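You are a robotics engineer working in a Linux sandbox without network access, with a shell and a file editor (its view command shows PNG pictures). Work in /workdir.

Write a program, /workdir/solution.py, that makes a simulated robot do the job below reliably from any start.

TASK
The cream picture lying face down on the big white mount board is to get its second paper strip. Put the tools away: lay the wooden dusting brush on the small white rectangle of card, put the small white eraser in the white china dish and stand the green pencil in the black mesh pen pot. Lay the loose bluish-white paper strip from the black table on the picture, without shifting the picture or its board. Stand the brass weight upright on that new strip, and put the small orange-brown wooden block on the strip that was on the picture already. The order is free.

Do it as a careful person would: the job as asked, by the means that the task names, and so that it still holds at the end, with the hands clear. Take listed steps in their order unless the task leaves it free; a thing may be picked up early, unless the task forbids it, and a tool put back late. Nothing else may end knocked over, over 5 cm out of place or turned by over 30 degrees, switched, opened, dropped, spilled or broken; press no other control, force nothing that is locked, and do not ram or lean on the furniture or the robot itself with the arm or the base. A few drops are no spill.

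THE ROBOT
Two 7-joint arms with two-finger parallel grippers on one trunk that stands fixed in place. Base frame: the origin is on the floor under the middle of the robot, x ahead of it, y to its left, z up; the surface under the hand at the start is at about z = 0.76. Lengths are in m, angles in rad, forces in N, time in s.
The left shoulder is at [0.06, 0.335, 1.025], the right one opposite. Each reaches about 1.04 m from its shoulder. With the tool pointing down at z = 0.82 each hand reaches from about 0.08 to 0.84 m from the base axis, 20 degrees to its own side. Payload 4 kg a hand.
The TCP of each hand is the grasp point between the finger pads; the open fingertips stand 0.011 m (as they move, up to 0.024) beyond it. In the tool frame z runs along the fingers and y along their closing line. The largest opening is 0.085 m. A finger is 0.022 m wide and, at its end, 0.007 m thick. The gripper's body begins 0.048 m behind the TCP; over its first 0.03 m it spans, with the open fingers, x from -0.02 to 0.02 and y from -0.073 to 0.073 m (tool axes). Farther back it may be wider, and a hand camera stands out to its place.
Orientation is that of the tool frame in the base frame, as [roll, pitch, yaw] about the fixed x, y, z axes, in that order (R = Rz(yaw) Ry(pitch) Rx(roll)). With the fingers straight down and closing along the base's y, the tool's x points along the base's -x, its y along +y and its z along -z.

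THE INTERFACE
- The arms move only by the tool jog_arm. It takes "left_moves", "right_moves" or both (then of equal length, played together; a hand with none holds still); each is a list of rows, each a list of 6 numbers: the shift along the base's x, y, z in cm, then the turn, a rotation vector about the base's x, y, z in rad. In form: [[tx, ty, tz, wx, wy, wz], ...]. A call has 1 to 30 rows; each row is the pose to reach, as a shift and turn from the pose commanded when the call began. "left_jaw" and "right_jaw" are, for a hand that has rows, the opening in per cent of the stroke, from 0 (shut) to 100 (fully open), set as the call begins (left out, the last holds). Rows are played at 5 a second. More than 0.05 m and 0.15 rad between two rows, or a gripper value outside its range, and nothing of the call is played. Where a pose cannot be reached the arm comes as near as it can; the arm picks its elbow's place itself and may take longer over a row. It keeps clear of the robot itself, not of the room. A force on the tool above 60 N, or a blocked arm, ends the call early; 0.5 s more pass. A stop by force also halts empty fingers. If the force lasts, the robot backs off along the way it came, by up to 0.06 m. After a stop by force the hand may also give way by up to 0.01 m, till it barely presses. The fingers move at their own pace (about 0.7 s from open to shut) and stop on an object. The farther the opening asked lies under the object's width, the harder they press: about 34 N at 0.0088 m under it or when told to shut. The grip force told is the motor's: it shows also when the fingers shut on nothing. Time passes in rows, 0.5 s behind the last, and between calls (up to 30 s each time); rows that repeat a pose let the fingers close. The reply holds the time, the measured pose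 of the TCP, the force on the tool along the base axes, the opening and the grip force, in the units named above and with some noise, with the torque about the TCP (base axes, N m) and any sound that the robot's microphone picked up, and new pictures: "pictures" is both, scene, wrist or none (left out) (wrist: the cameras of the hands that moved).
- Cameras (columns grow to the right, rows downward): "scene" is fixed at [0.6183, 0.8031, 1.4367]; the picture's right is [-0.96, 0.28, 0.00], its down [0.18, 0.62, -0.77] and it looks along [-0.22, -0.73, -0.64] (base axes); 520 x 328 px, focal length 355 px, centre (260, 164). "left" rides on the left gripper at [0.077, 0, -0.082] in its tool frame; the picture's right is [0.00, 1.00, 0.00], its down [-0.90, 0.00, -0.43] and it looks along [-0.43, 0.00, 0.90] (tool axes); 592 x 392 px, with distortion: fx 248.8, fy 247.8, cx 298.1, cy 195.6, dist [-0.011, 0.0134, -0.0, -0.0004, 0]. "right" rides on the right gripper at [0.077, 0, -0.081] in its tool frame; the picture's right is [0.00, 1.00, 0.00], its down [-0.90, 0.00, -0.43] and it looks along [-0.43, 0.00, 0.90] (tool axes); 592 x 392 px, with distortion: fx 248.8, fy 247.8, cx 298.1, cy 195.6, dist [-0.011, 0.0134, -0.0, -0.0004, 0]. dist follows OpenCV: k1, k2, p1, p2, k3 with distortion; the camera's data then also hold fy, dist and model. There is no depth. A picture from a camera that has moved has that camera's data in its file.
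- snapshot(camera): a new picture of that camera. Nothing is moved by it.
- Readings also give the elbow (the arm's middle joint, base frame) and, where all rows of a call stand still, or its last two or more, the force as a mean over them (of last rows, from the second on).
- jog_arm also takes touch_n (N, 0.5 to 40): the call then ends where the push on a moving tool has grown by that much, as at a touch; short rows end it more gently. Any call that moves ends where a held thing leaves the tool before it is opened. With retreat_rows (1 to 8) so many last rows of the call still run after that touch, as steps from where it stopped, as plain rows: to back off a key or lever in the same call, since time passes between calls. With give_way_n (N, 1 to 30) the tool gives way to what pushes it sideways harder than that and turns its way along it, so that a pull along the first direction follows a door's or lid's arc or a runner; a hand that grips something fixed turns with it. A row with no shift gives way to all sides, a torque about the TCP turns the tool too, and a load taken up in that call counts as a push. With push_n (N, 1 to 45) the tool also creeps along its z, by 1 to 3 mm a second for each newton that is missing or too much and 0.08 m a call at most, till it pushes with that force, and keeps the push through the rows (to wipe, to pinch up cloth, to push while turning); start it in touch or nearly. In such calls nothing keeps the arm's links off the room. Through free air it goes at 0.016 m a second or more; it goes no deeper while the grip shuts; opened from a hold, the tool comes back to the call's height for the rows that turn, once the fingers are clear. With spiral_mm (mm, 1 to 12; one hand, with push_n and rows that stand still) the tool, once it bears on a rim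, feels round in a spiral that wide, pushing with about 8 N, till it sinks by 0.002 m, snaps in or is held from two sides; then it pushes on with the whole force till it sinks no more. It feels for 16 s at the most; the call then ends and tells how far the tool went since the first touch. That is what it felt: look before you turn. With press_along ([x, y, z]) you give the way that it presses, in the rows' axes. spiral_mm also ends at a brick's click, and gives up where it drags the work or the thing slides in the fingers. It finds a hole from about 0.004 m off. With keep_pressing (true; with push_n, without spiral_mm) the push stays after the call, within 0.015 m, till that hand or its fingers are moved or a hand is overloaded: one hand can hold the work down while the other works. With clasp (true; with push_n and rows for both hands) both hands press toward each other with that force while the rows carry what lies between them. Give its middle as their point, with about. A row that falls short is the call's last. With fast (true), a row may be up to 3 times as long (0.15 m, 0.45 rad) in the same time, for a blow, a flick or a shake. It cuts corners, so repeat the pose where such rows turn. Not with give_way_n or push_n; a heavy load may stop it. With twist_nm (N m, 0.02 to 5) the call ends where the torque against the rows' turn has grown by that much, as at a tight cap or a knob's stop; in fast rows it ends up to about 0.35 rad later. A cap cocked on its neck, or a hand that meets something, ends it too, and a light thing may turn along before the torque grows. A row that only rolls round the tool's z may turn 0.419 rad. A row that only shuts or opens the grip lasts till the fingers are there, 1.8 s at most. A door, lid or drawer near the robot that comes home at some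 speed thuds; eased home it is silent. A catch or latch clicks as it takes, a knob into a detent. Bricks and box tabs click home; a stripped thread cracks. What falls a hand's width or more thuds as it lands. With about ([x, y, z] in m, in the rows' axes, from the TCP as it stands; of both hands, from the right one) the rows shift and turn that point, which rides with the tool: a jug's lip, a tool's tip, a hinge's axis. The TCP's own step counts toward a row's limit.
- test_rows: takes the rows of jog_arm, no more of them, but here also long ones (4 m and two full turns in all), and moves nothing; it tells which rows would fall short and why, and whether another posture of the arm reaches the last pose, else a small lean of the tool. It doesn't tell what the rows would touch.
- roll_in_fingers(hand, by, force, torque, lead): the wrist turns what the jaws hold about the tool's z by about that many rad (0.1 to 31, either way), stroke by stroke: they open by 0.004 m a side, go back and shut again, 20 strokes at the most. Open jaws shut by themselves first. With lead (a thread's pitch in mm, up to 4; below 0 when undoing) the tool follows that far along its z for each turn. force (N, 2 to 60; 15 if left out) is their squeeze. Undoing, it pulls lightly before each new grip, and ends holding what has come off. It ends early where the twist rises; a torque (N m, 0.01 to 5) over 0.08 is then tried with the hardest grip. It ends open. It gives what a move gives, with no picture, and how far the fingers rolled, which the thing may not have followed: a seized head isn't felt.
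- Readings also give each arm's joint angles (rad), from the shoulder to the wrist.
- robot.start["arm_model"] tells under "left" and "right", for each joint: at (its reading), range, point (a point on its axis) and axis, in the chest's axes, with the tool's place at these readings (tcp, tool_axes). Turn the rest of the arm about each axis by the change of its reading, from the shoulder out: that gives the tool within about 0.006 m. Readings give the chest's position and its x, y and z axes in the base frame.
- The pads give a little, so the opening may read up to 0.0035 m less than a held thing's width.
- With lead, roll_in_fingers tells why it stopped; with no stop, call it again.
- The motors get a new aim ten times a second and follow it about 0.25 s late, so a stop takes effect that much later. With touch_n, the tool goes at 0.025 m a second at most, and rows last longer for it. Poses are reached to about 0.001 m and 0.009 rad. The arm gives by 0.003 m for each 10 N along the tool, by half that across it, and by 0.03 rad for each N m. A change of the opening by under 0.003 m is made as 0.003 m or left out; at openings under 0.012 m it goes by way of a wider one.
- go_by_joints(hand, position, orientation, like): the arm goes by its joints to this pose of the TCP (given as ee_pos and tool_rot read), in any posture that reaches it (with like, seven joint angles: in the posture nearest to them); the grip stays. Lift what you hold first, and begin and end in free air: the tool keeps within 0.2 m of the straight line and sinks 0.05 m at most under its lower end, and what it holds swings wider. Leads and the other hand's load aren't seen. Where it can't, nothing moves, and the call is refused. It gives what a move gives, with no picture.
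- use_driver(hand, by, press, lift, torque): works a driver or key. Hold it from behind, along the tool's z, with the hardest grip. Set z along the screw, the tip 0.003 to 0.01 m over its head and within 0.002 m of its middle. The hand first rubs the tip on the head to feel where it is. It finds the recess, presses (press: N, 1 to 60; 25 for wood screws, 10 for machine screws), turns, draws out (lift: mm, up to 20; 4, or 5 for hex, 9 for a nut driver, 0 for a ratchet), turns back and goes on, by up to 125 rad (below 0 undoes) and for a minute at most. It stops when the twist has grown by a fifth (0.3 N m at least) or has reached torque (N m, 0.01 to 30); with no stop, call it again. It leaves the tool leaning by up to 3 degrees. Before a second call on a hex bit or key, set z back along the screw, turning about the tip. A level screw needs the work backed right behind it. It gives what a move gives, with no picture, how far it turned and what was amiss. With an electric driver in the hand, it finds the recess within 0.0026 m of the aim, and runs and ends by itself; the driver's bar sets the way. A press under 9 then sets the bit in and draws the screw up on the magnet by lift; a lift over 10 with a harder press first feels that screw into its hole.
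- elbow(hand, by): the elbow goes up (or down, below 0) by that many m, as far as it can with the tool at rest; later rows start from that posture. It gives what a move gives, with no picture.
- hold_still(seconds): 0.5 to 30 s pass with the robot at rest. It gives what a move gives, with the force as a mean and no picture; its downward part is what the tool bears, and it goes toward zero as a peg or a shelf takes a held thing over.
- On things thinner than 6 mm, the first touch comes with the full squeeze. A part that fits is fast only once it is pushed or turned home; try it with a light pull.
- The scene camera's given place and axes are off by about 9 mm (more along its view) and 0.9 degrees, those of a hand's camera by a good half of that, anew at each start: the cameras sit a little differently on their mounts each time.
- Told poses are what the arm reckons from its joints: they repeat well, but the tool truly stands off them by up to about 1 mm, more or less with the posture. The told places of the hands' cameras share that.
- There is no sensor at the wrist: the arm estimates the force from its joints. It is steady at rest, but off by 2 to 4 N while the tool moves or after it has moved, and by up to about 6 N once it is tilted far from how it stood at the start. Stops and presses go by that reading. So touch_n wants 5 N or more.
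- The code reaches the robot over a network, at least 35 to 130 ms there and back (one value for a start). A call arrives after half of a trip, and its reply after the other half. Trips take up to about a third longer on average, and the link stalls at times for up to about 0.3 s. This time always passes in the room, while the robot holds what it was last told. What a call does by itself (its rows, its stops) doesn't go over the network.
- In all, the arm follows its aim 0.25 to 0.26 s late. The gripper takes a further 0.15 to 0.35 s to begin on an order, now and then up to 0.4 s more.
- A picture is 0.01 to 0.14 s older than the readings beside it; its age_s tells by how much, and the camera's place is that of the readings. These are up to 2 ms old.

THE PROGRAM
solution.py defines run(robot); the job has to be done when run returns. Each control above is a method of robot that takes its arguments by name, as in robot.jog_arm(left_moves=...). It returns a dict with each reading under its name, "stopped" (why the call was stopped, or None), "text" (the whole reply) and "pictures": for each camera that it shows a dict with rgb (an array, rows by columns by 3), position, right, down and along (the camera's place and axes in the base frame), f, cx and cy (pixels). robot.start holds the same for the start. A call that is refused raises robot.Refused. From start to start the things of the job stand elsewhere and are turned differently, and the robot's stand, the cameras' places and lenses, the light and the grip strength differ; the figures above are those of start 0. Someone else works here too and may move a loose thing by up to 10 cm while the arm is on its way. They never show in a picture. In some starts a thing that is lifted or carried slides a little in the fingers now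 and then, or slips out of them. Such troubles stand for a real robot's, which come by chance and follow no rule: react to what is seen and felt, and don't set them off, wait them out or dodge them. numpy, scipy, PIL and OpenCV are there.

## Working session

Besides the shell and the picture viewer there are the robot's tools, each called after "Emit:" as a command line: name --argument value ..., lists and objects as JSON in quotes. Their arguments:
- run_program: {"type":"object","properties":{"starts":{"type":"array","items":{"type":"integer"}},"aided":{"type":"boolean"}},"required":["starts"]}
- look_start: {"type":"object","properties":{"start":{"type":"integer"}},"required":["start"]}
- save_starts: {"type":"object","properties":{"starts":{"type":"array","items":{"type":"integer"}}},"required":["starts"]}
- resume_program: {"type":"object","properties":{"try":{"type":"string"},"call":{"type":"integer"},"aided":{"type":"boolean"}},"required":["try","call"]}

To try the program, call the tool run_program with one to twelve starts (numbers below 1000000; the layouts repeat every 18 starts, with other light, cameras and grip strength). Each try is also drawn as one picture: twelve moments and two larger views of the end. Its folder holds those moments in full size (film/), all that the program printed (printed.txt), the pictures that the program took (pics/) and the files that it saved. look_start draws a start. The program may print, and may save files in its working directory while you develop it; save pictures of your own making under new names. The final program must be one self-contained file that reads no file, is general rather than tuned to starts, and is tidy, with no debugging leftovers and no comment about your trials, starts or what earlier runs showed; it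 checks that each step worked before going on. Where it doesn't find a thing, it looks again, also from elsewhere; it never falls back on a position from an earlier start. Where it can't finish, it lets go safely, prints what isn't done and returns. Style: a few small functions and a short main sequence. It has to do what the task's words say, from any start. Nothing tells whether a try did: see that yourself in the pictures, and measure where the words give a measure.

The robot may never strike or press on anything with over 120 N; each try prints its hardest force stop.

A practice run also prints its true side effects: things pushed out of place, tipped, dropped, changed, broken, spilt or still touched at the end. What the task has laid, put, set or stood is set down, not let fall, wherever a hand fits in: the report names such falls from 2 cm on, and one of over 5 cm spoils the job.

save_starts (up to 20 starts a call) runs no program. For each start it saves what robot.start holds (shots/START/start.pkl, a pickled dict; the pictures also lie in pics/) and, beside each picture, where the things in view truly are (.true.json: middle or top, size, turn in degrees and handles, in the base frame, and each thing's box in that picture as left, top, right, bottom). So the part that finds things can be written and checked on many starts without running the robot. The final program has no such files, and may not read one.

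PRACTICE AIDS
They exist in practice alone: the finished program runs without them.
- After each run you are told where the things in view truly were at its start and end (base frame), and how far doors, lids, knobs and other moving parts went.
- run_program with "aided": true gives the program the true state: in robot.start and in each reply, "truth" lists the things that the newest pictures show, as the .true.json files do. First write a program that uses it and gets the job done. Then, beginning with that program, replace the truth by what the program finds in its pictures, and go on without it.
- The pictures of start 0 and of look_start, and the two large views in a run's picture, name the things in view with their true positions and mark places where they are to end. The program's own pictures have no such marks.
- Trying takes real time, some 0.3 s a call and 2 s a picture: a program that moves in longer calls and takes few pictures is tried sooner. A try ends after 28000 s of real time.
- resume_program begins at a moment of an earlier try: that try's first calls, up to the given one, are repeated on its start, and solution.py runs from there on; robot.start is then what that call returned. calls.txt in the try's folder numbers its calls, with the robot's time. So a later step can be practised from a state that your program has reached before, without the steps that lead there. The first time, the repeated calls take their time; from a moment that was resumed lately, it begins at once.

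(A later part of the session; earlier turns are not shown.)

```bash
cd /workdir; cat src/d_jobs.py
```

```text
# ---------------------------------------------------------------- taking and setting down

@dataclass
class Hold:
    """A place to take a thing: how far along it, how wide it is there, and the fingertips' height."""
    along: float
    width: float
    tips: float
    cost: float = 0.0

    @property
    def opening(self):
        return self.width + 0.02

    def grips(self, kind, tilt):
        """Costs and tool poses in the thing's frame: for taking it with a sideways tilt, and once it is held."""
        tilted = Pose(UP * abs(tilt) * 0.008, turn([tilt, 0, 0]))
        for yaw, pitch in product(np.arange(0, 6.28, np.pi if kind.period else np.pi / 8), np.arange(-6, 7) * 0.13):
            rot = attitude(yaw, pitch)
            tips = [self.along, 0, self.tips + 0.011 * abs(np.sin(pitch)) + 0.004 * np.cos(pitch)]
            grip = Pose(tips - rot[:, 2] * (finger_reach(self.width) - 0.004), rot)
            yield self.cost + abs(pitch) + pitch ** 2, tilted @ grip, grip


@dataclass
class Job:
    """A thing, its home, how it shows there, and how far from the home's middle its ends may lie."""
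    words: str
    do: Callable
    thing: Kind
    home: Kind
    placed: Kind
    slack: tuple
    holds: tuple = ()
    rests: Callable = None


class Plan(NamedTuple):
    cost: float
    arm: Arm = None
    pick: Pose = None
    grip: Pose = None
    hold: Hold = None
    rest: Pose = None


def strain(bench, arm, pose, opening, *ignored):
    """How awkward a pose is; infinite where it is out of reach or the hand would touch something."""
    if not (arm.reaches(*pose) and arm.reaches(*pose.raised(0.03))):
        return np.inf
    gap = bench.clearance(pose.place(hand_points(opening)), *ignored).min()
    wrist = pose.pos - arm.hand * pose.rot[:, 2]
    crossing = ramp(-arm.side * wrist[1], -0.3, 0.7)
    return 0.004 / gap + 0.06 * abs(arm.split(*pose)[1]) + crossing if gap > 0.002 else np.inf


def choose(bench, job, whim):
    """The easiest pairing of arm, grip and resting place; whim varies the choice where it keeps failing."""
    thing, home = bench.frame(job.thing), bench.frame(job.home)
    ignored = [job.thing, DISH] if job.home is DISH else [job.thing]
    best = Plan(np.inf)
    for tilt in (0, 0.08, -0.08, 0.16, -0.16) if job.thing.period else (0,):
        plans = [Plan(cost + whim * np.random.rand() + strain(bench, arm, thing @ pick, hold.opening, job.thing),
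                      arm, pick, grip, hold)
                 for arm, hold in product(bench.arms, job.holds) for cost, pick, grip in hold.grips(job.thing, tilt)]
        for plan in sorted(plans, key=lambda plan: plan.cost):
            for cost, rest in job.rests(plan.hold):
                if plan.cost + cost < best.cost:
                    cost += plan.cost + strain(bench, plan.arm, home @ rest @ plan.grip, plan.hold.opening, *ignored)
                    best = plan._replace(cost=cost, rest=rest) if cost < best.cost else best
        if best.arm:
            return best
    raise Setback(f"no hand can take the {job.thing.name} to the {job.home.name}")


def approach(bench, kind, plan, opening):
    """Bring the fingers just above a thing, looking from ever closer; gives the pose to take it at."""
    def sighted():
        view = bench.view(plan.arm)
        true_to_fingers(view)
        moved = 0 if kind is NEW_STRIP else bench.locate(view, kind)
        if moved is None or moved > 0.015:
            raise Setback(f"the {kind.name} is not where it was")
        return bench.frame(kind) @ plan.pick

    bench.travel(plan.arm, bench.frame(kind) @ plan.pick)
    plan.arm.move(*map(sighted().raised, (0.11, 0.06)), step=0.025, opening=max(opening, 0.05))
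    pose = sighted()
    plan.arm.move(pose.raised(0.05), opening=opening)
    return pose


def take(bench, kind, plan):
    arm = plan.arm
    pose = approach(bench, kind, plan, plan.hold.opening)
    arm.move(pose, step=0.005, touch_n=8)
    if np.linalg.norm(arm.pos - pose.pos) > 0.003:
        raise Setback(f"the fingers did not get down to the {kind.name}")
    arm.grip(0)
    if not arm.holds(plan.hold.width):
        arm.grip(plan.hold.opening)
        raise Setback(f"the fingers did not close on the {kind.name}")
    body = lattice(np.multiply([(-0.5, -0.5, 0), (0.5, 0.5, 1)], kind.size))
    arm.load = [(body - plan.grip.pos) @ plan.grip.rot]
    return pose


def carry(bench, kind, plan, goal):
    """Take the load to above the goal, no higher than what stands in the way demands; False if that fails."""
    arm = plan.arm
    points = np.concatenate([hand_points(plan.hold.width), *arm.load])

    def headroom(pose):
        for lift in np.arange(0, 0.25, 0.004):
            lifted = Pose(arm.within_reach(*pose.raised(lift)), pose.rot).place(points)
            if lifted[:, 2].min() > TABLE_Z + 0.022 and bench.clearance(lifted, kind).min() > 0.01:
                break
        return lift

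    way = [arm.pose] + arm.path([goal], 0.02)
    lifts = ndimage.maximum_filter1d([headroom(pose) for pose in way], 5)
    return arm.move(*map(Pose.raised, way, lifts), step=0.022) and arm.holds(plan.hold.width)


def lower(plan, goal):
    """Bring the load down until it all but rests, without pressing on what it comes to lie on; False if that fails."""
    arm = plan.arm
    if np.linalg.norm((arm.pos - goal.pos)[:2]) > 0.002:
        arm.move(goal.raised(arm.pos[2] - goal.pos[2]), step=0.015)
    if arm.move(goal.raised(0.012), step=0.005, touch_n=7):
        arm.move(goal.raised(0.003), step=0.001, touch_n=5)
    return arm.holds(plan.hold.width) and np.linalg.norm(arm.pos - goal.pos) < 0.02


def stayed(bench, arm, kind):
    """Look whether the place that the hand is over has stayed put; the pot shows only to the other hand."""
    if kind is POT:
        arm = bench.other(arm)
        bench.swing(arm, bench.vantage(arm, bench.at[POT].pos, 0.45, (1.0, 1.1, 1.2)))
    return (bench.locate(bench.view(arm), kind) or 0) < 0.012


def deliver(bench, job, plan):
    """Bring the load down at its home, following the home if that is moved."""
    def goal():
        return bench.frame(job.home) @ plan.rest @ plan.grip

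    for _ in range(4):
        if not carry(bench, job.thing, plan, goal()):
            break
        if stayed(bench, plan.arm, job.home):
            if not lower(plan, goal()):
                break
            if job.home is not POT or stayed(bench, plan.arm, POT):
                return
    raise Setback(f"the {job.thing.name} did not get to the {job.home.name}")


def transfer(bench, job, whim):
    """Take a thing to its home; where that goes wrong, set it back before letting go."""
    plan = choose(bench, job, whim)
    arm, origin = plan.arm, take(bench, job.thing, plan)
    try:
        deliver(bench, job, plan)
        body = bench.frame(job.home) @ plan.rest
        bench.at[job.placed] = Sighting(on_table(body.pos), bearing(body.rot[:, 0]))
    except Setback:
        if arm.holds(plan.hold.width) and carry(bench, job.thing, plan, origin):
            lower(plan, origin)
        bench.at[job.thing].pos = on_table(arm.pose.place(arm.load[0].mean(0)))
        raise
    finally:
        arm.load = []
        arm.grip(plan.hold.width + 0.014)
        arm.move(arm.pose.raised(0.03), step=0.012)


# ---------------------------------------------------------------- the paper strip

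def end_is_free(bench, strip, target):
    """Whether the fingers can get at the end of the strip that points to the target without touching the board."""
    end = strip.at(np.copysign(STRIP.size[0] / 2, strip.offset(target.pos)[0]))
    return BOARD.outside(bench.at[BOARD], end) > 0.02


def gather(arm, pose, span):
    """Push the strip's end up into an arch of that span; narrowing it only as the fingertips rise avoids a crease."""
    if arm.move(pose.raised(0.008), step=0.005, touch_n=8):
        arm.move(pose.raised(-0.008), step=0.002, touch_n=5)
    if abs(arm.pos[2] - pose.pos[2]) > 0.005:
        raise Setback("the fingers did not get down to the strip")
    arm.jog([[0] * 6] * 2, push_n=8)
    arm.jog([[0] * 6] * 6, 0.064, push_n=8)
    table = arm.pos[2] - finger_reach(arm.opening)
    arm.jog([[0, 0, 0.25, 0, 0, 0], [0, 0, 0.5, 0, 0, 0]])
    for height, opening in ((0.001, 0.057), (0.004, span)):
        arm.move(arm.pose.raised(table + height + finger_reach(opening) - arm.pos[2]), step=0.002)
        arm.grip(opening)


def draw(bench, kind, goal, whim):
    """Draw the strip by its leading end, taken on the bare table, to the goal; gives where it was let go."""
    strip = bench.at[kind]
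    if not end_is_free(bench, strip, goal):
        raise Setback("the strip cannot be taken without shifting the picture")
    way, yaw = np.sign(strip.offset(goal.pos)[0]), strip.yaw + wrap(goal.yaw - strip.yaw, np.pi)
    lead, span = way * (STRIP.size[0] / 2 - 0.0435 - 0.004 * whim), 0.045 if whim else 0.05
    end = Pose(goal.pos, turn(UP * yaw))
    grips = [Pose(np.array([lead, 0, finger_reach(STROKE)]), turn([0, 0.01 * way, 0]) @ attitude(side * np.pi / 2))
             for side in (1, -1)]
    plan = min((Plan(whim * np.random.rand() + strain(bench, arm, bench.frame(kind) @ grip, STROKE)
                     + strain(bench, arm, end @ grip, STROKE), arm, grip)
                for arm, grip in product(bench.arms, grips)), key=lambda plan: plan.cost)
    if plan.cost == np.inf:
        raise Setback("no hand can draw the strip to its place")
    arm, start = plan.arm, approach(bench, kind, plan, STROKE)
    end = (end @ plan.pick).raised(finger_reach(span) - finger_reach(STROKE))
    gather(arm, start, span)
    if arm.move(arm.pose.raised(0.012), step=0.004) and arm.move(end.raised(0.022), step=0.012):
        arm.move(end.raised(0.009), step=0.004)
    arm.grip(STROKE)
    arm.move(arm.pose.raised(0.04), step=0.01)
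    return Sighting(on_table(arm.pos) - lead * heading(yaw), yaw)


def lay_strip(bench, job, whim):
    """Draw the strip to beside the first one; if it has been left half way, draw it back onto the table instead."""
    board, first = bench.at[BOARD], bench.at[OLD_STRIP]
    along, across, _ = first.offset(board.pos)
    goal = Sighting(first.at(along, np.copysign(0.072, across)), first.yaw)
    kind = NEW_STRIP if NEW_STRIP in bench.at else STRIP
    strip = bench.at[kind]
    if not end_is_free(bench, strip, goal):
        ahead, apart = strip.offset(board.pos)[0], (STRIP.size[0] + BOARD.size[0]) / 2 + 0.055
        goal = Sighting(strip.at(ahead - np.copysign(apart, ahead)), strip.yaw)
    bench.at[STRIP], bench.at[NEW_STRIP] = strip, draw(bench, kind, goal, whim)


# ---------------------------------------------------------------- the jobs

def lengthwise(shifts, rolls=(0,)):
    """Costs and poses for lying along a flat thing near its middle; a rolled thing comes down on one edge."""
    return [(3 * (abs(shift) + abs(skew) + abs(roll)),
             Pose(np.array([shift, 0, 0.029 * abs(roll)]), turn(UP * (flip + skew)) @ turn([roll, 0, 0])))
            for shift, roll, skew, flip in product(shifts, rolls, (0, 0.12, -0.12), (0, np.pi))]


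def any_way_round(hold):
    return [(0.0, Pose(np.zeros(3), turn(UP * yaw))) for yaw in np.arange(0, 6.28, np.pi / 12)]


def on_end(hold):
    """Poses for the pencil on the pot's floor, leaning away from the hand."""
    rot = turn([0, -np.copysign(np.pi / 2 - 0.35, hold.along), 0])
    foot = np.array([-np.copysign(PENCIL.size[0] / 2, hold.along), 0, PENCIL.size[2] / 2])
    standing = Pose([-np.copysign(0.015, hold.along), 0, 0.003] - rot @ foot, rot)
    return [(cost, pose @ standing) for cost, pose in any_way_round(hold)]


JOBS = [
    Job("lay the brush on the card", transfer, BRUSH, CARD, BRUSH, (0.085, 0.025),
        (Hold(-0.035, 0.02, 0.002), Hold(0.04, 0.054, 0.002, 0.5)),
        lambda hold: lengthwise([0], np.arange(-4, 5) * 0.1)),
    Job("put the eraser in the dish", transfer, ERASER, DISH, DISHED_ERASER, (0.06, 0.06),
        (Hold(0, 0.017, 0.0035),), any_way_round),
    Job("put the block on the first strip", transfer, BLOCK, OLD_STRIP, BLOCK, (0.13, 0.014),
        (Hold(0, 0.02, 0.004), Hold(-0.02, 0.02, 0.004, 0.3), Hold(0.02, 0.02, 0.004, 0.3)),
        lambda hold: lengthwise([0, 0.05, -0.05])),
    Job("lay the second strip on the picture", lay_strip, STRIP, BOARD, NEW_STRIP, (0.215, 0.07)),
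    Job("stand the weight on the second strip", transfer, WEIGHT, NEW_STRIP, WEIGHT, (0.11, 0.012),
        (Hold(0, 0.05, 0.004), Hold(0, 0.024, 0.024, 1.0)), any_way_round),
    Job("stand the pencil in the pot", transfer, PENCIL, POT, POTTED_PENCIL, (0.06, 0.06),
        (Hold(-0.055, 0.0075, -0.0018), Hold(0.05, 0.0075, -0.0018)), on_end),
]


def is_home(bench, job):
    """Whether both ends of the thing were last seen within its home."""
    if job.placed not in bench.at:
        return False
    half = (job.placed.size[0] - job.placed.size[1]) / 2
    ends = np.array([bench.at[job.placed].at(along) for along in (-half, half)])
    return (np.abs(bench.at[job.home].offset(ends)[:, :2]) < job.slack).all()


def shows_done(bench, job):
    bench.locate(bench.find(job.thing, job.placed), job.home)
    return is_home(bench, job)


def see_through(bench, job):
    """Work at a job until a fresh look shows it done."""
    if is_home(bench, job) and shows_done(bench, job):
        return
    for whim in np.linspace(0, 1, 8) ** 2:
        try:
            job.do(bench, job, whim)
        except Setback as trouble:
            print(f"Trying again to {job.words}: {trouble}.")
            bench.find(job.home)
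        if shows_done(bench, job):
            return
    raise Setback("it went wrong too often")


def work_round(bench):
    """Go through the jobs, leaving out those whose home is not ready; gives those that are not done."""
    undone = []
    for job in JOBS:
        try:
            if any(job.home is earlier.placed for earlier in undone):
                raise Setback(f"the {job.home.name} is not in its place")
            see_through(bench, job)
        except Setback as trouble:
            print(f"Could not {job.words}: {trouble}.")
            undone.append(job)
    return undone


def run(robot):
    bench, undone = Bench(robot), JOBS
    try:
        bench.survey()
        work_round(bench)
        undone = work_round(bench)
        for arm in bench.arms:
            bench.park(arm)
    except Setback as trouble:
        print(f"Stopping: {trouble}.")
    print("Not done: " + "; ".join(job.words for job in undone) + "." if undone else "All done.")
```

```bash
cd /workdir; cat src/a_motion.py; cat mk.sh; cat mke.py; cat exp_strip5.py
```

```text
"""Tidy the framing table, lay the second paper strip on the picture and weigh both strips down."""
from contextlib import suppress
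from dataclasses import dataclass
from functools import cache
from itertools import chain, product
from typing import Callable, NamedTuple

import cv2
import numpy as np
from scipy import ndimage
from scipy.optimize import least_squares, minimize
from scipy.spatial.transform import Rotation

TABLE_Z = 0.76
STROKE = 0.085
UP = np.array([0.0, 0.0, 1.0])
FINGERS_DOWN = np.diag([1.0, -1.0, -1.0])


class Setback(Exception):
    """A step did not work out; it may be tried again after a new look."""


# ---------------------------------------------------------------- geometry

def turn(vector):
    return Rotation.from_rotvec(vector).as_matrix()


def wrap(angle, period=2 * np.pi):
    return (angle + period / 2) % period - period / 2


def heading(yaw):
    return np.array([np.cos(yaw), np.sin(yaw), 0.0])


def bearing(vector):
    return np.arctan2(vector[1], vector[0])


def on_table(point):
    return np.array([*point[:2], TABLE_Z])


def attitude(yaw, pitch=0.0):
    """Tool axes with the camera's side towards yaw and the fingers leaning that way by pitch."""
    return turn(UP * yaw) @ turn([0, -pitch, 0]) @ FINGERS_DOWN


class Pose(NamedTuple):
    pos: np.ndarray
    rot: np.ndarray

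    def __matmul__(self, inner):
        return Pose(self.place(inner.pos), self.rot @ inner.rot)

    def place(self, points):
        return self.pos + points @ self.rot.T

    def raised(self, height):
        return Pose(self.pos + UP * height, self.rot)


def finger_reach(opening):
    """How far the fingertips stand beyond the TCP; they swing on 57 mm links."""
    return np.sqrt(0.057 ** 2 - ((opening - 0.0125) / 2) ** 2) - 0.0326


def hand_boxes(opening):
    """The hand as boxes (low corner, high corner) in tool axes; the first six are the fingers."""
    tip, half = finger_reach(opening), opening / 2
    boxes = []
    for width, thick, back, front in ((0.011, 0.008, 0.02, 0), (0.012, 0.014, 0.038, 0.02), (0.02, 0.032, 0.06, 0.038)):
        boxes += [[(-width, half, tip - back), (width, half + thick, tip - front)],
                  [(-width, -half - thick, tip - back), (width, -half, tip - front)]]
    return np.array(boxes + [[(-0.02, -0.075, -0.095), (0.02, 0.075, -0.044)],
                             [(-0.047, -0.047, -0.35), (0.047, 0.047, -0.07)],
                             [(0.04, -0.028, -0.13), (0.11, 0.028, -0.062)],
                             [(-0.085, -0.048, -0.2), (-0.04, 0.048, -0.11)]])


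def lattice(box):
    """Points that fill a box, at most 2 cm apart."""
    return np.array(list(product(*(np.linspace(a, b, int((b - a) / 0.02) + 2) for a, b in zip(*box)))))


@cache
def hand_points(opening):
    return np.concatenate([lattice(box) for box in hand_boxes(opening)])


# ---------------------------------------------------------------- moving

class Arm:
    """One arm: its readings, its reach and its moves to absolute poses."""

    def __init__(self, robot, name):
        self.robot, self.name = robot, name
        model = robot.start["arm_model"][name]
        joints = np.array(model["point"])
        self.shoulder = joints[1] + robot.start["chest position"]
        self.upper, self.fore = np.linalg.norm(joints[[3, 5]] - joints[[1, 3]], axis=1)
        self.hand = np.linalg.norm(model["tcp"] - joints[5])
        self.sense = np.sign(model["axis"][0][2])
        self.side = np.sign(self.shoulder[1])
        self.mount = np.zeros(6)
        self.load = []
        self.read(robot.start)

    def read(self, reply):
        self.pos = np.array(reply[self.name + "_ee_pos"])
        self.rot = Rotation.from_euler("xyz", reply[self.name + "_tool_rot"]).as_matrix()
        self.pose = Pose(self.pos, self.rot)
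        self.opening = reply[self.name + "_gripper_width"]
        self.joints = reply[self.name + "_joint angles"]
        self.stopped = reply["stopped"]

    def split(self, pos, rot):
        """An attitude as its lean from the vertical and its twist from the arm's own direction."""
        axis = np.cross(-UP, rot[:, 2])
        lean = axis / max(np.linalg.norm(axis), 1e-9) * np.arccos(np.clip(-rot[2, 2], -1, 1))
        yaw = bearing((turn(-lean) @ rot)[:, 0])
        return lean, wrap(yaw - bearing(pos - self.hand * rot[:, 2] - self.shoulder))

    def join(self, state):
        """The pose within reach for a place, a lean and a twist."""
        pos, lean, twist = state[:3], turn(state[3:6]), state[6]
        rot = lean @ attitude(twist + bearing(pos + self.hand * lean[:, 2] - self.shoulder))
        return Pose(self.within_reach(pos, rot), rot)

    def within_reach(self, pos, rot):
        """The place nearest to pos at which the arm is neither stretched, folded up nor bent backwards."""
        span = pos - self.hand * rot[:, 2] - self.shoulder
        out, height = np.hypot(*span[:2]), span[2]
        folded, stretched = np.sqrt(np.maximum(np.square([0.26, self.upper + self.fore - 0.008]) - height ** 2, 0))
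        upright = 0.12 * self.upper + np.sqrt(max(self.fore ** 2 - (0.993 * self.upper - height) ** 2, 0))
        return pos + heading(bearing(span)) * (np.clip(out, max(folded, upright), stretched) - out)

    def posture(self, pos, rot):
        """Joint angles for a pose, with the elbow straight above the line from shoulder to wrist."""
        span = pos - self.hand * rot[:, 2] - self.shoulder
        cosine = (span @ span - self.upper ** 2 - self.fore ** 2) / (2 * self.upper * self.fore)
        elbow = np.arccos(np.clip(cosine, -1, 1))
        lift = np.arctan2(np.hypot(*span[:2]), span[2]) - np.angle(self.upper + self.fore * np.exp(1j * elbow))
        wrist = (turn(UP * bearing(span)) @ turn([0, lift + elbow, 0])).T @ rot @ turn(UP * np.pi)
        swivel = wrap(bearing(wrist[:, 2]), np.pi)
        wrist = turn(-UP * swivel) @ wrist
        bend, roll = np.arctan2(wrist[0, 2], wrist[2, 2]), np.arctan2(wrist[1, 0], wrist[1, 1])
        return np.array([-bearing(span), lift, 0, elbow, swivel, bend, roll]) * np.resize([-self.sense, 1], 7)

    def reaches(self, pos, rot):
        return (np.allclose(self.within_reach(pos, rot), pos) and abs(self.split(pos, rot)[1]) < 2.7
                and (np.abs(self.posture(pos, rot)[5:]) < [1.95, 2.8]).all())

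    def path(self, waypoints, step):
        """Poses from here through the waypoints; the wrist never twists across its end stop."""
        lean, twist = self.split(self.pos, self.rot)
        wrist_roll = self.sense * (self.joints[6] + self.joints[4] * np.cos(self.joints[5]))
        state = np.r_[self.pos, lean, wrist_roll + wrap(twist - wrist_roll)]
        poses = []
        for pos, rot in waypoints:
            goal = np.hstack([pos, *self.split(pos, rot)])
            fine = [self.join(between) for between in np.linspace(state, goal, 41)]
            cost = [max(np.linalg.norm(p - q) / step, Rotation.from_matrix(r @ s.T).magnitude() / 0.135)
                    for (p, r), (q, s) in zip(fine, fine[1:])]
            spent = np.r_[0, np.cumsum(np.add(cost, 1e-6))]
            marks = np.interp(np.linspace(0, spent[-1], int(spent[-1]) + 2)[1:], spent, np.linspace(0, 1, 41))
            poses += [self.join(state + (goal - state) * mark) for mark in marks]
            state = goal
        return poses

    def row(self, pos, rot):
        return np.r_[(pos - self.pos) * 100, Rotation.from_matrix(rot @ self.rot.T).as_rotvec()].tolist()

    def jog(self, rows, opening=None, **options):
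        if opening is not None:
            options[self.name + "_jaw"] = float(np.clip(opening / STROKE * 100, 0, 100))
        try:
            self.read(self.robot.jog_arm(**{self.name + "_moves": rows}, **options))
        except self.robot.Refused as refusal:
            raise Setback(f"a move was refused: {refusal}") from refusal

    def move(self, *waypoints, step=0.04, opening=None, **options):
        """Follow the waypoints; False if the move was stopped on the way."""
        poses = self.path(waypoints, step)
        while poses:
            rows = [self.row(*pose) for pose in poses[:30]]
            count = next((i for i, row in enumerate(rows) if np.linalg.norm(row[3:]) > 2.6), len(rows))
            self.jog(rows[:count], opening, **options)
            if self.stopped:
                return False
            poses, opening = poses[count:], None
        return True

    def grip(self, opening):
        self.jog([[0] * 6], opening)

    def swing(self, pos, rot):
        """Go by the joints into the usual posture for a pose, or else along a straight line."""
        angles, joints = Rotation.from_matrix(rot).as_euler("xyz").tolist(), self.posture(pos, rot).tolist()
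        try:
            self.read(self.robot.go_by_joints(hand=self.name, position=pos.tolist(), orientation=angles, like=joints))
        except self.robot.Refused:
            self.move(Pose(pos, rot))
        if self.stopped:
            raise Setback(f"the {self.name} arm was stopped on its way")

    def holds(self, width):
        return abs(self.opening - width) < 0.005
cd /workdir; cat src/a_motion.py src/b_vision.py src/c_bench.py src/d_jobs.py > solution.py
[ "$1" = final ] || { cat src/x_dev.py >> solution.py; [ -n "$1" ] && echo "DEV.update($1)" >> solution.py; }
python3 -c "import ast;ast.parse(open('/workdir/solution.py').read())"; wc -l solution.py
import sys
open('solution.py','w').write(open('src/a_motion.py').read()+open(sys.argv[2]).read()+'\nSERIES=%s\n'%sys.argv[1])

import pickle
FORCE=6
SHOTS=True
def run(robot):
    T = {}
    class R:
        start = robot.start; Refused = robot.Refused
        def __getattr__(s, n):
            def call(**k):
                r = getattr(robot, n)(**k); T.update({t['name']: t for t in r.get('truth') or []}); return r
            return call
    rb = R(); arm = Arm(rb, 'left'); right = Arm(rb, 'right')
    right.swing(right.shoulder + [0.34, -0.25, 0], attitude(-0.6))
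    rb.snapshot(camera='scene')
    home = on_table(T['paper strip']['centre'])
    shots = []
    def st(tag=None):
        if tag and SHOTS: shots.append((n, tag, rb.snapshot(camera='left')['pictures']['left'], arm.pos, arm.rot, arm.opening, dict(T['paper strip'])))
        t = T['paper strip']; c = np.array(t['own_corners'])
        return '%.0f/%.0f' % ((t['top_z'] - 0.76) * 1e3, np.linalg.norm((c[0] + c[3] - c[1] - c[2])[:2]) / 2 * 1e3)
    for n, (lead, arch, stages, dist) in enumerate(SERIES):
        c = np.array(T['paper strip']['own_corners']); a, b = (c[0] + c[3]) / 2, (c[1] + c[2]) / 2
        if a[1] < b[1]: a, b = b, a
        sg = 1 if n % 2 == 0 else -1
        e, o = (a, b) if sg > 0 else (b, a)
        u = (e - o) * [1, 1, 0]; u /= np.linalg.norm(u)
        p = on_table(e - u * (0.1485 - lead / 1e3)) + UP * finger_reach(STROKE)
        start = Pose(p, turn(np.cross(UP, u) * 0.01) @ attitude(bearing(u) - sg * np.pi / 2))
        if arm.pos[2] > 1: arm.swing(*start.raised(0.15))
        arm.move(arm.pose.raised(0.03), start.raised(0.07), start.raised(0.03))
        arm.move(start.raised(0.008), step=0.005, touch_n=8)
        arm.move(start.raised(-0.008), step=0.002, touch_n=5)
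        arm.jog([[0] * 6] * 2, push_n=8)
        arm.jog([[0] * 6] * 6, arch / 1e3, push_n=8)
        tip = lambda: arm.pos[2] - finger_reach(arm.opening)
        floor = tip()
        out = ['%+d %d %d %s:' % (sg, lead, arch, stages), st('pressed')]
        axis = np.cross(UP, u)
        dip = lambda: -(arm.rot[:, 1] * np.sign(arm.rot[:, 1] @ u))[2] * 1e3
        for h, w in stages:
            arm.jog([[0, 0, 0, *(axis * h / 1e3 * k)] for k in (0.5, 1, 1)], push_n=FORCE); out += ['| d%.0f' % dip(), st()]
            arm.jog([[0] * 6] * 5, w / 1e3, push_n=FORCE); out += ['w%.0f d%.0f' % (arm.opening * 1e3, dip()), st('w%d' % w)]
        longer = finger_reach(arm.opening) - finger_reach(STROKE)
        ok = arm.move(Pose(arm.pos + UP * 0.014, start.rot), step=0.004); out += ['| lift', st('lift')]
        u0 = heading(np.radians(92)) * sg; end = Pose(home + u0 * (lead / 1e3 + (dist if sg > 0 else 0) + 0.012) + UP * finger_reach(STROKE), attitude(np.radians(2)))
        ok = ok and arm.move(end.raised(longer + 0.022), step=0.012); out += ['| draw', st()]
        ok = ok and T['paper strip']['top_z'] > 0.79
        if ok: arm.move(end.raised(longer + 0.009), step=0.004); out += ['| low', st('low')]
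        arm.grip(STROKE); st('open'); arm.move(arm.pose.raised(0.04), step=0.01)
        print(*out, 'OK' if ok else 'SLIP', '| rel', st())
        if T['paper strip']['top_z'] > 0.7665: break
    pickle.dump(shots, open('shots.pkl', 'wb'))
```

```bash
cd /workdir; cat exp_strip6.py | sed -n 25,80p; cat prof.py; python3 prof.py 033_start4 033_start52; for d in runs/033_*; do echo $d; cat $d/printed.txt; done
```

```text
        sg = 1 if n % 2 == 0 else -1
        e, o = (a, b) if sg > 0 else (b, a)
        u = (e - o) * [1, 1, 0]; u /= np.linalg.norm(u)
        p = on_table(e - u * (0.1485 - lead / 1e3)) + UP * finger_reach(STROKE)
        start = Pose(p, turn(np.cross(UP, u) * arch / 1e3) @ attitude(bearing(u) - sg * np.pi / 2))
        if arm.pos[2] > 1: arm.swing(*start.raised(0.15))
        arm.move(arm.pose.raised(0.03), start.raised(0.07), start.raised(0.03))
        arm.move(start.raised(0.008), step=0.005, touch_n=8)
        arm.move(start.raised(-0.008), step=0.002, touch_n=5)
        axis = np.cross(UP, u)
        dip = lambda: -(arm.rot[:, 1] * np.sign(arm.rot[:, 1] @ u))[2] * 1e3
        arm.jog([[0] * 6] * 2, push_n=8)
        out = ['%+d %d d%.0f F%.0f' % (sg, lead, dip(), FZ[0])]
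        for w, tilt, up in stages:
            before = arm.opening; t0 = FZ[1]
            arm.grip(w / 1e3); out += ['| w%.0f F%.0f' % (arm.opening * 1e3, FZ[0])]
            rise = finger_reach(w / 1e3) - finger_reach(before) + tilt * w / 2e6 + up / 1e3
            if up > 10: out += [st('w%d' % w)]; break
            arm.jog([[0, 0, rise * 100, *(axis * tilt / 1e3)]]); out += ['F%.0f' % FZ[0], st('w%d' % w if w < 66 else None)]
        longer = finger_reach(arm.opening) - finger_reach(STROKE)
        ok = arm.move(Pose(arm.pos + UP * 0.014, start.rot), step=0.004); out += ['| lift', st()]
        u0 = heading(np.radians(92)) * sg; end = Pose(home + u0 * (lead / 1e3 + (dist if sg > 0 else 0) + 0.012) + UP * finger_reach(STROKE), attitude(np.radians(2)))
        ok = ok and arm.move(end.raised(longer + 0.022), step=0.012); out += ['| draw', st()]
        ok = ok and T['paper strip']['top_z'] > 0.79
        if ok: arm.move(end.raised(longer + 0.009), step=0.004); out += ['| low', st()]
        arm.grip(STROKE); st('open'); arm.move(arm.pose.raised(0.04), step=0.01)
        print(*out, 'OK' if ok else 'SLIP', '| rel', st())
        if T['paper strip']['top_z'] > 0.7665: break
    pickle.dump(shots, open('shots.pkl', 'wb'))
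import sys,pickle,numpy as np,cv2
from scipy import ndimage
rows=[]
for f in sys.argv[1:]:
    S=pickle.load(open(f'runs/{f}/shots.pkl','rb')); cur={}
    for n,tag,p,pos,rot,w,t in S:
        ys=np.arange(-0.05,0.05,0.0004); zs=np.arange(0.06,-0.008,-0.0004)
        x=rot[:,0]*[1,1,0]; x/=np.linalg.norm(x); y=np.cross([0,0,1],x)
        P=np.array([pos[0],pos[1],0.76])+x*0.023+ys[None,:,None]*y+zs[:,None,None]*np.array([0,0,1])
        L=(P-p['position'])@np.array([p['right'],p['down'],p['along']]).T
        fl=L[...,:2]/L[...,2:]; r=(fl**2).sum(-1,keepdims=True); k=p['dist']
        px=(fl*(1+k[0]*r+k[1]*r*r)*[p['f'],p['fy']]+[p['cx'],p['cy']]).astype('f4')
        im=cv2.remap(p['rgb'],px[...,0],px[...,1],cv2.INTER_CUBIC)[...,::-1].copy()
        cv2.putText(im,f'{f[-2:]} {n} {tag} {(t["top_z"]-.76)*1e3:.0f}',(2,10),0,0.4,(0,0,255),1)
        cur.setdefault(n,[]).append(im)
    rows+=list(cur.values())
m=max(map(len,rows))
cv2.imwrite('v/m.png',np.vstack([np.hstack(r+[r[0]*0]*(m-len(r))) for r in rows]))
runs/033_start4
+1 109 d11 F10 | w80 F12 F8 13/292 | w71 F13 F8 19/286 | w62 F13 F10 25/278 | w56 F13 F0 29/271 | w51 F1 31/267 | lift 43/265 | draw 51/262 | low 36/268 OK | rel 12/295
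runs/033_start52
+1 109 d14 F7 | w81 F10 F7 2/297 | w72 F12 F4 2/297 | w66 F7 F-0 2/297 | w58 F2 F-1 2/297 | w51 F-1 2/297 | lift 2/297 | draw 2/297 SLIP | rel 2/297
-1 109 d9 F5 | w77 F7 F4 16/289 | w70 F6 F5 21/284 | w65 F8 F6 26/278 | w56 F8 F0 29/272 | w50 F2 31/267 | lift 47/258 | draw 54/257 | low 42/261 OK | rel 10/295
runs/033_start55
+1 109 d15 F6 | w81 F13 F6 10/295 | w73 F11 F6 17/289 | w64 F10 F6 24/280 | w56 F11 F-0 31/269 | w50 F-0 31/265 | lift 45/261 | draw 51/259 | low 37/264 OK | rel 2/297
-1 109 d13 F6 | w80 F8 F6 10/295 | w71 F10 F6 19/287 | w62 F10 F7 24/278 | w57 F6 F0 27/271 | w50 F1 29/266 | lift 43/261 | draw 51/259 | low 38/264 OK | rel 2/296
+1 109 d18 F8 | w80 F12 F7 11/294 | w72 F10 F6 19/286 | w66 F8 F5 23/281 | w56 F10 F1 30/270 | w49 F1 31/265 | lift 46/261 | draw 51/259 | low 37/264 OK | rel 2/297
-1 109 d13 F6 | w80 F9 F6 8/295 | w72 F10 F7 18/287 | w64 F9 F4 24/280 | w57 F6 F0 29/273 | w48 F-0 30/264 | lift 45/260 | draw 51/259 | low 39/263 OK | rel 2/297
+1 109 d9 F6 | w80 F12 F7 10/294 | w72 F12 F7 18/288 | w63 F10 F7 24/279 | w59 F10 F1 27/275 | w48 F1 29/267 | lift 43/263 | draw 51/261 | low 36/265 OK | rel 2/297
-1 109 d11 F7 | w80 F9 F5 11/294 | w71 F10 F6 19/286 | w64 F9 F7 25/278 | w54 F7 F0 30/269 | w50 F0 31/266 | lift 45/262 | draw 52/260 | low 39/264 OK | rel 2/297
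+1 109 d14 F6 | w80 F11 F7 10/294 | w72 F6 F4 17/288 | w62 F6 F3 23/280 | w58 F5 F1 2/297 | w52 F1 2/297 | lift 2/297 | draw 2/297 SLIP | rel 2/297
-1 109 d13 F7 | w79 F10 F5 11/294 | w70 F10 F7 20/285 | w63 F9 F7 25/278 | w56 F7 F1 28/271 | w49 F1 29/265 | lift 45/261 | draw 51/259 | low 38/263 OK | rel 2/297
+1 109 d18 F7 | w80 F12 F8 11/294 | w70 F12 F9 20/285 | w64 F9 F6 24/279 | w58 F9 F0 30/272 | w48 F0 31/263 | lift 46/260 | draw 50/258 | low 38/262 OK | rel 2/297
-1 109 d13 F6 | w80 F8 F5 9/296 | w72 F7 F5 19/287 | w63 F8 F4 25/279 | w56 F5 F1 30/271 | w49 F0 31/265 | lift 45/261 | draw 52/259 | low 38/263 OK | rel 2/297
```

View /workdir/v/m.png

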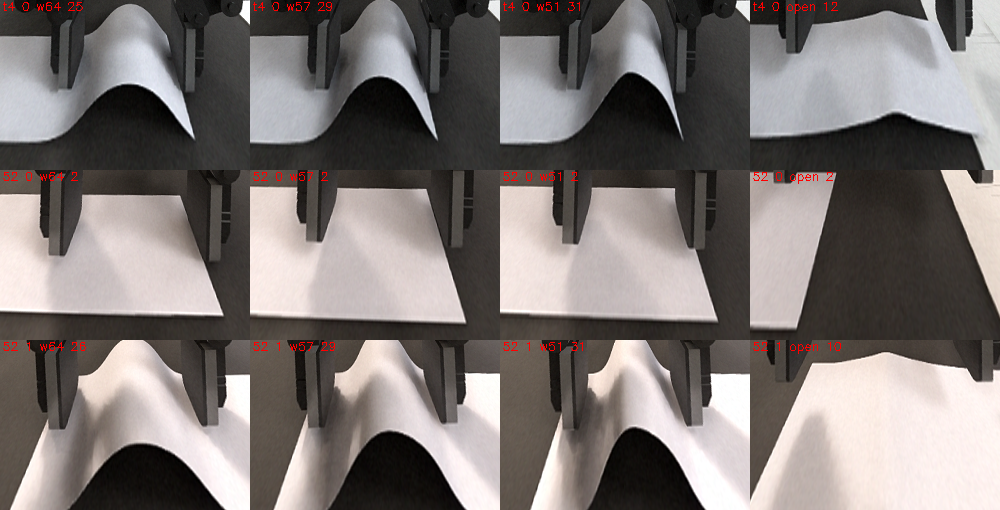

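```bash
cd /workdir; for d in runs/030_* runs/031_* runs/032_*; do echo $d; cut -c1-230 $d/printed.txt; done
```

```text
runs/030_start4
+1 108 65 ((35, 58), (50, 52)): 24/277 | d41 24/278 w58 d44 27/273 | d90 28/273 w49 d92 31/263 | lift 43/260 | draw 52/257 | low 37/262 OK | rel 2/297
-1 108 65 ((35, 58), (50, 52)): 23/279 | d25 22/280 w57 d23 26/274 | d62 27/273 w52 d70 29/268 | lift 37/265 | draw 51/260 | low 38/265 OK | rel 2/297
+1 108 65 ((35, 58), (50, 52)): 24/278 | d39 25/278 w58 d34 27/273 | d79 22/283 w50 d88 22/282 | lift 2/297 | draw 2/297 SLIP | rel 2/297
-1 108 65 ((35, 58), (50, 52)): 24/279 | d27 24/277 w57 d23 26/273 | d72 27/272 w50 d72 29/266 | lift 36/264 | draw 51/261 | low 39/264 OK | rel 4/297
+1 111 65 ((35, 58), (50, 52)): 23/279 | d42 24/279 w59 d39 26/275 | d86 28/275 w52 d83 30/268 | lift 41/264 | draw 51/261 | low 37/265 OK | rel 4/296
-1 111 65 ((35, 58), (50, 52)): 22/281 | d30 22/282 w57 d30 24/279 | d70 25/278 w50 d72 26/274 | lift 32/272 | draw 47/268 | low 34/272 OK | rel 4/297
+1 105 65 ((35, 58), (50, 52)): 27/274 | d39 28/275 w54 d39 29/270 | d87 30/270 w52 d90 33/266 | lift 16/292 | draw 16/292 SLIP | rel 16/292
-1 105 65 ((35, 58), (50, 52)): 26/270 | d23 26/270 w56 d19 29/263 | d63 30/262 w51 d69 31/257 | lift 36/255 | draw 53/250 | low 40/254 OK | rel 16/292
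runs/030_start46
+1 108 65 ((35, 58), (50, 52)): 23/279 | d41 23/280 w58 d30 26/274 | d82 28/273 w48 d88 31/263 | lift 44/260 | draw 51/257 | low 38/262 OK | rel 2/297
-1 108 65 ((35, 58), (50, 52)): 23/280 | d37 23/281 w55 d28 27/271 | d76 28/271 w52 d76 29/267 | lift 40/264 | draw 49/261 | low 38/265 OK | rel 2/297
+1 108 65 ((35, 58), (50, 52)): 24/276 | d43 25/276 w55 d37 27/271 | d82 29/271 w51 d90 30/266 | lift 43/262 | draw 50/260 | low 36/265 OK | rel 2/297
-1 108 65 ((35, 58), (50, 52)): 23/280 | d25 23/280 w55 d27 28/271 | d70 29/271 w51 d76 30/267 | lift 40/264 | draw 50/260 | low 37/265 OK | rel 2/298
+1 111 65 ((35, 58), (50, 52)): 20/284 | d37 21/283 w56 d39 22/281 | d85 23/281 w52 d96 26/275 | lift 38/274 | draw 3/297 SLIP | rel 3/297
-1 111 65 ((35, 58), (50, 52)): 21/282 | d30 22/281 w56 d26 27/273 | d75 27/272 w51 d74 29/267 | lift 38/264 | draw 50/260 | low 37/264 OK | rel 3/297
+1 105 65 ((35, 58), (50, 52)): 24/278 | d39 26/277 w56 d42 28/272 | d87 29/272 w50 d90 31/266 | lift 44/262 | draw 50/260 | low 38/264 OK | rel 6/296
-1 105 65 ((35, 58), (50, 52)): 25/277 | d25 26/276 w56 d25 28/272 | d72 29/271 w52 d75 30/266 | lift 39/264 | draw 50/259 | low 38/263 OK | rel 5/296
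runs/031_start16
+1 109 64 ((22, 57), (28, 50)): 23/280 | d30 23/281 w58 d28 26/275 | d51 26/275 w50 d55 29/266 | lift 43/261 | draw 50/259 | low 38/263 OK | rel 2/297
-1 109 64 ((22, 57), (28, 50)): 23/279 | d19 22/281 w51 d21 28/266 | d46 27/272 w49 d49 29/264 | lift 38/262 | draw 50/258 | low 38/262 OK | rel 2/297
+1 109 64 ((22, 57), (28, 50)): 23/281 | d29 23/281 w58 d32 26/273 | d51 27/273 w50 d58 30/266 | lift 44/263 | draw 50/261 | low 39/264 OK | rel 8/296
-1 109 64 ((22, 57), (28, 50)): 22/281 | d21 23/279 w57 d20 27/273 | d42 27/273 w48 d41 29/263 | lift 39/260 | draw 50/256 | low 38/261 OK | rel 7/295
+1 109 64 ((22, 57), (28, 50)): 24/280 | d23 24/280 w58 d32 24/280 | d54 24/280 w50 d51 16/290 | lift 12/293 | draw 12/293 SLIP | rel 12/293
-1 109 64 ((22, 57), (28, 50)): 29/268 | d14 27/270 w56 d14 31/263 | d16 31/262 w49 d16 33/256 | lift 41/253 | draw 58/249 | low 44/253 OK | rel 13/291
+1 109 64 ((35, 52),): 25/276 | d40 26/276 w52 d38 29/266 | lift 41/263 | draw 13/290 SLIP | rel 13/290
-1 109 64 ((35, 52),): 21/281 | d30 26/275 w53 d32 30/265 | lift 34/267 | draw 13/291 SLIP | rel 13/291
+1 109 64 ((35, 52),): 25/277 | d42 13/291 w52 d42 11/291 | lift 12/291 | draw 12/291 SLIP | rel 12/291
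-1 109 64 ((35, 52),): 26/273 | d13 26/272 w53 d13 30/262 | lift 38/260 | draw 48/265 | low 32/271 OK | rel 13/290
+1 109 64 ((35, 52),): 26/274 | d35 27/273 w51 d39 28/270 | lift 12/291 | draw 12/291 SLIP | rel 12/290
-1 109 64 ((35, 52),): 29/266 | d14 28/269 w52 d14 31/260 | lift 38/259 | draw 49/260 | low 32/271 OK | rel 13/290
runs/031_start4
+1 109 64 ((22, 57), (28, 50)): 23/279 | d27 24/278 w55 d25 27/272 | d47 28/272 w50 d51 30/265 | lift 43/261 | draw 51/258 | low 39/262 OK | rel 2/297
-1 109 64 ((22, 57), (28, 50)): 24/278 | d21 24/278 w56 d16 26/272 | d37 27/272 w49 d46 30/265 | lift 38/263 | draw 52/259 | low 39/263 OK | rel 9/296
+1 109 64 ((22, 57), (28, 50)): 25/277 | d23 25/277 w55 d25 28/269 | d44 28/270 w50 d56 30/264 | lift 42/261 | draw 52/257 | low 37/261 OK | rel 9/295
-1 109 64 ((22, 57), (28, 50)): 26/276 | d19 25/278 w56 d16 28/271 | d39 28/271 w50 d43 30/265 | lift 38/263 | draw 51/260 | low 39/263 OK | rel 9/295
+1 109 64 ((22, 57), (28, 50)): 24/276 | d23 24/277 w56 d18 27/270 | d39 27/271 w50 d48 30/264 | lift 40/260 | draw 52/256 | low 38/261 OK | rel 9/295
-1 109 64 ((22, 57), (28, 50)): 25/277 | d18 26/276 w55 d18 28/272 | d37 28/272 w48 d42 30/266 | lift 36/264 | draw 51/260 | low 39/263 OK | rel 9/295
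+1 109 64 ((35, 52),): 25/275 | d37 25/276 w51 d34 29/265 | lift 41/261 | draw 52/258 | low 38/262 OK | rel 9/295
-1 109 64 ((35, 52),): 25/277 | d25 25/278 w52 d20 29/269 | lift 35/266 | draw 50/262 | low 39/265 OK | rel 9/295
+1 109 64 ((35, 52),): 25/276 | d40 26/275 w53 d37 30/267 | lift 41/264 | draw 52/260 | low 38/264 OK | rel 9/295
-1 109 64 ((35, 52),): 25/277 | d30 25/279 w50 d19 29/267 | lift 35/264 | draw 50/260 | low 39/264 OK | rel 9/295
+1 109 64 ((35, 52),): 24/276 | d39 25/276 w50 d35 30/264 | lift 41/260 | draw 53/256 | low 39/261 OK | rel 9/295
-1 109 64 ((35, 52),): 25/277 | d21 26/275 w53 d17 29/269 | lift 34/267 | draw 52/262 | low 38/266 OK | rel 9/295
runs/031_start59
+1 109 64 ((22, 57), (28, 50)): 22/281 | d25 23/281 w56 d27 26/272 | d51 27/271 w50 d54 29/266 | lift 41/262 | draw 51/259 | low 37/264 OK | rel 2/297
-1 109 64 ((22, 57), (28, 50)): 23/280 | d15 23/280 w56 d15 28/273 | d38 28/271 w50 d37 29/266 | lift 37/264 | draw 51/260 | low 38/264 OK | rel 2/297
+1 109 64 ((22, 57), (28, 50)): 23/281 | d21 23/281 w56 d20 28/272 | d46 29/271 w48 d51 30/263 | lift 42/259 | draw 52/256 | low 38/261 OK | rel 2/297
-1 109 64 ((22, 57), (28, 50)): 22/281 | d16 23/281 w56 d18 28/272 | d42 28/272 w50 d42 30/265 | lift 37/263 | draw 52/258 | low 38/263 OK | rel 2/297
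+1 109 64 ((22, 57), (28, 50)): 23/281 | d27 24/281 w56 d25 28/272 | d51 28/272 w51 d55 30/267 | lift 42/263 | draw 51/259 | low 38/264 OK | rel 2/297
-1 109 64 ((22, 57), (28, 50)): 24/281 | d21 24/281 w56 d16 29/271 | d40 29/271 w51 d37 30/267 | lift 37/264 | draw 53/260 | low 38/264 OK | rel 4/297
+1 109 64 ((35, 52),): 24/280 | d39 25/279 w52 d35 31/269 | lift 41/266 | draw 51/262 | low 38/267 OK | rel 5/296
-1 109 64 ((35, 52),): 24/280 | d23 24/279 w52 d21 30/268 | lift 38/265 | draw 51/261 | low 38/265 OK | rel 5/297
+1 109 64 ((35, 52),): 23/282 | d42 24/281 w51 d41 30/267 | lift 41/263 | draw 52/261 | low 38/265 OK | rel 5/296
-1 109 64 ((35, 52),): 24/280 | d28 25/280 w53 d27 30/269 | lift 37/267 | draw 51/263 | low 39/266 OK | rel 5/296
+1 109 64 ((35, 52),): 23/280 | d41 25/280 w52 d37 29/267 | lift 42/264 | draw 52/261 | low 39/265 OK | rel 5/297
-1 109 64 ((35, 52),): 23/281 | d30 24/280 w52 d21 29/268 | lift 36/265 | draw 53/260 | low 38/264 OK | rel 5/296
runs/032_start16
+1 109 64 ((25, 57), (35, 50)): 23/281 | d31 23/281 w58 d37 27/272 | d70 28/274 w47 d65 31/262 | lift 44/258 | draw 52/256 | low 39/260 OK | rel 3/297
-1 109 64 ((25, 57), (35, 50)): 22/281 | d23 23/280 w55 d18 28/272 | d47 28/272 w49 d49 29/265 | lift 38/262 | draw 50/258 | low 38/262 OK | rel 2/297
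+1 109 64 ((25, 57), (35, 50)): 23/281 | d32 24/280 w55 d27 27/272 | d58 28/272 w51 d60 29/268 | lift 41/263 | draw 50/261 | low 36/265 OK | rel 3/297
-1 109 64 ((25, 57), (35, 50)): 22/281 | d21 22/281 w56 d20 26/273 | d53 27/272 w48 d49 29/264 | lift 38/260 | draw 51/256 | low 39/260 OK | rel 2/297
+1 109 64 ((25, 57), (35, 50)): 25/277 | d37 25/277 w58 d36 27/273 | d65 28/273 w51 d65 30/266 | lift 43/262 | draw 50/261 | low 37/264 OK | rel 5/296
-1 109 64 ((25, 57), (35, 50)): 23/278 | d27 23/279 w56 d23 27/272 | d53 27/272 w48 d50 30/263 | lift 39/260 | draw 50/256 | low 39/260 OK | rel 5/296
+1 109 64 ((25, 57), (35, 50)): 23/280 | d35 24/280 w56 d37 28/272 | d65 28/272 w50 d68 30/266 | lift 40/262 | draw 51/259 | low 37/263 OK | rel 6/297
-1 109 64 ((25, 57), (35, 50)): 23/279 | d21 22/281 w56 d19 26/273 | d48 27/272 w48 d53 30/263 | lift 38/260 | draw 51/256 | low 40/259 OK | rel 5/296
+1 109 64 ((25, 57), (35, 50)): 24/279 | d35 24/280 w58 d37 27/274 | d68 27/274 w50 d77 30/265 | lift 41/263 | draw 50/262 | low 36/266 OK | rel 6/297
-1 109 64 ((25, 57), (35, 50)): 22/282 | d26 23/280 w56 d22 28/272 | d55 28/271 w49 d55 30/264 | lift 39/261 | draw 50/257 | low 38/261 OK | rel 5/296
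runs/032_start4
+1 109 64 ((25, 57), (35, 50)): 25/278 | d25 26/278 w55 d25 29/272 | d56 30/272 w50 d63 32/265 | lift 42/262 | draw 54/259 | low 40/263 OK | rel 8/296
runs/032_start52
+1 109 64 ((25, 57), (35, 50)): 23/281 | d30 23/281 w55 d28 28/272 | d60 28/272 w47 d62 31/262 | lift 43/258 | draw 53/255 | low 40/259 OK | rel 2/297
-1 109 64 ((25, 57), (35, 50)): 23/281 | d18 24/280 w55 d16 28/272 | d51 29/272 w48 d51 30/263 | lift 39/261 | draw 52/256 | low 40/261 OK | rel 2/297
+1 109 64 ((25, 57), (35, 50)): 22/282 | d34 22/282 w56 d28 26/273 | d62 27/273 w50 d70 29/268 | lift 40/267 | draw 50/263 | low 38/267 OK | rel 7/296
runs/032_start55
+1 109 64 ((25, 57), (35, 50)): 24/277 | d27 24/279 w58 d32 27/273 | d65 28/273 w50 d68 31/265 | lift 42/263 | draw 50/261 | low 37/265 OK | rel 5/296
-1 109 64 ((25, 57), (35, 50)): 24/277 | d18 23/279 w55 d21 27/271 | d51 27/271 w49 d49 28/265 | lift 38/262 | draw 50/258 | low 37/262 OK | rel 5/296
+1 109 64 ((25, 57), (35, 50)): 24/280 | d28 24/279 w57 d25 27/274 | d56 29/270 w50 d67 31/264 | lift 43/263 | draw 52/260 | low 38/264 OK | rel 7/296
```

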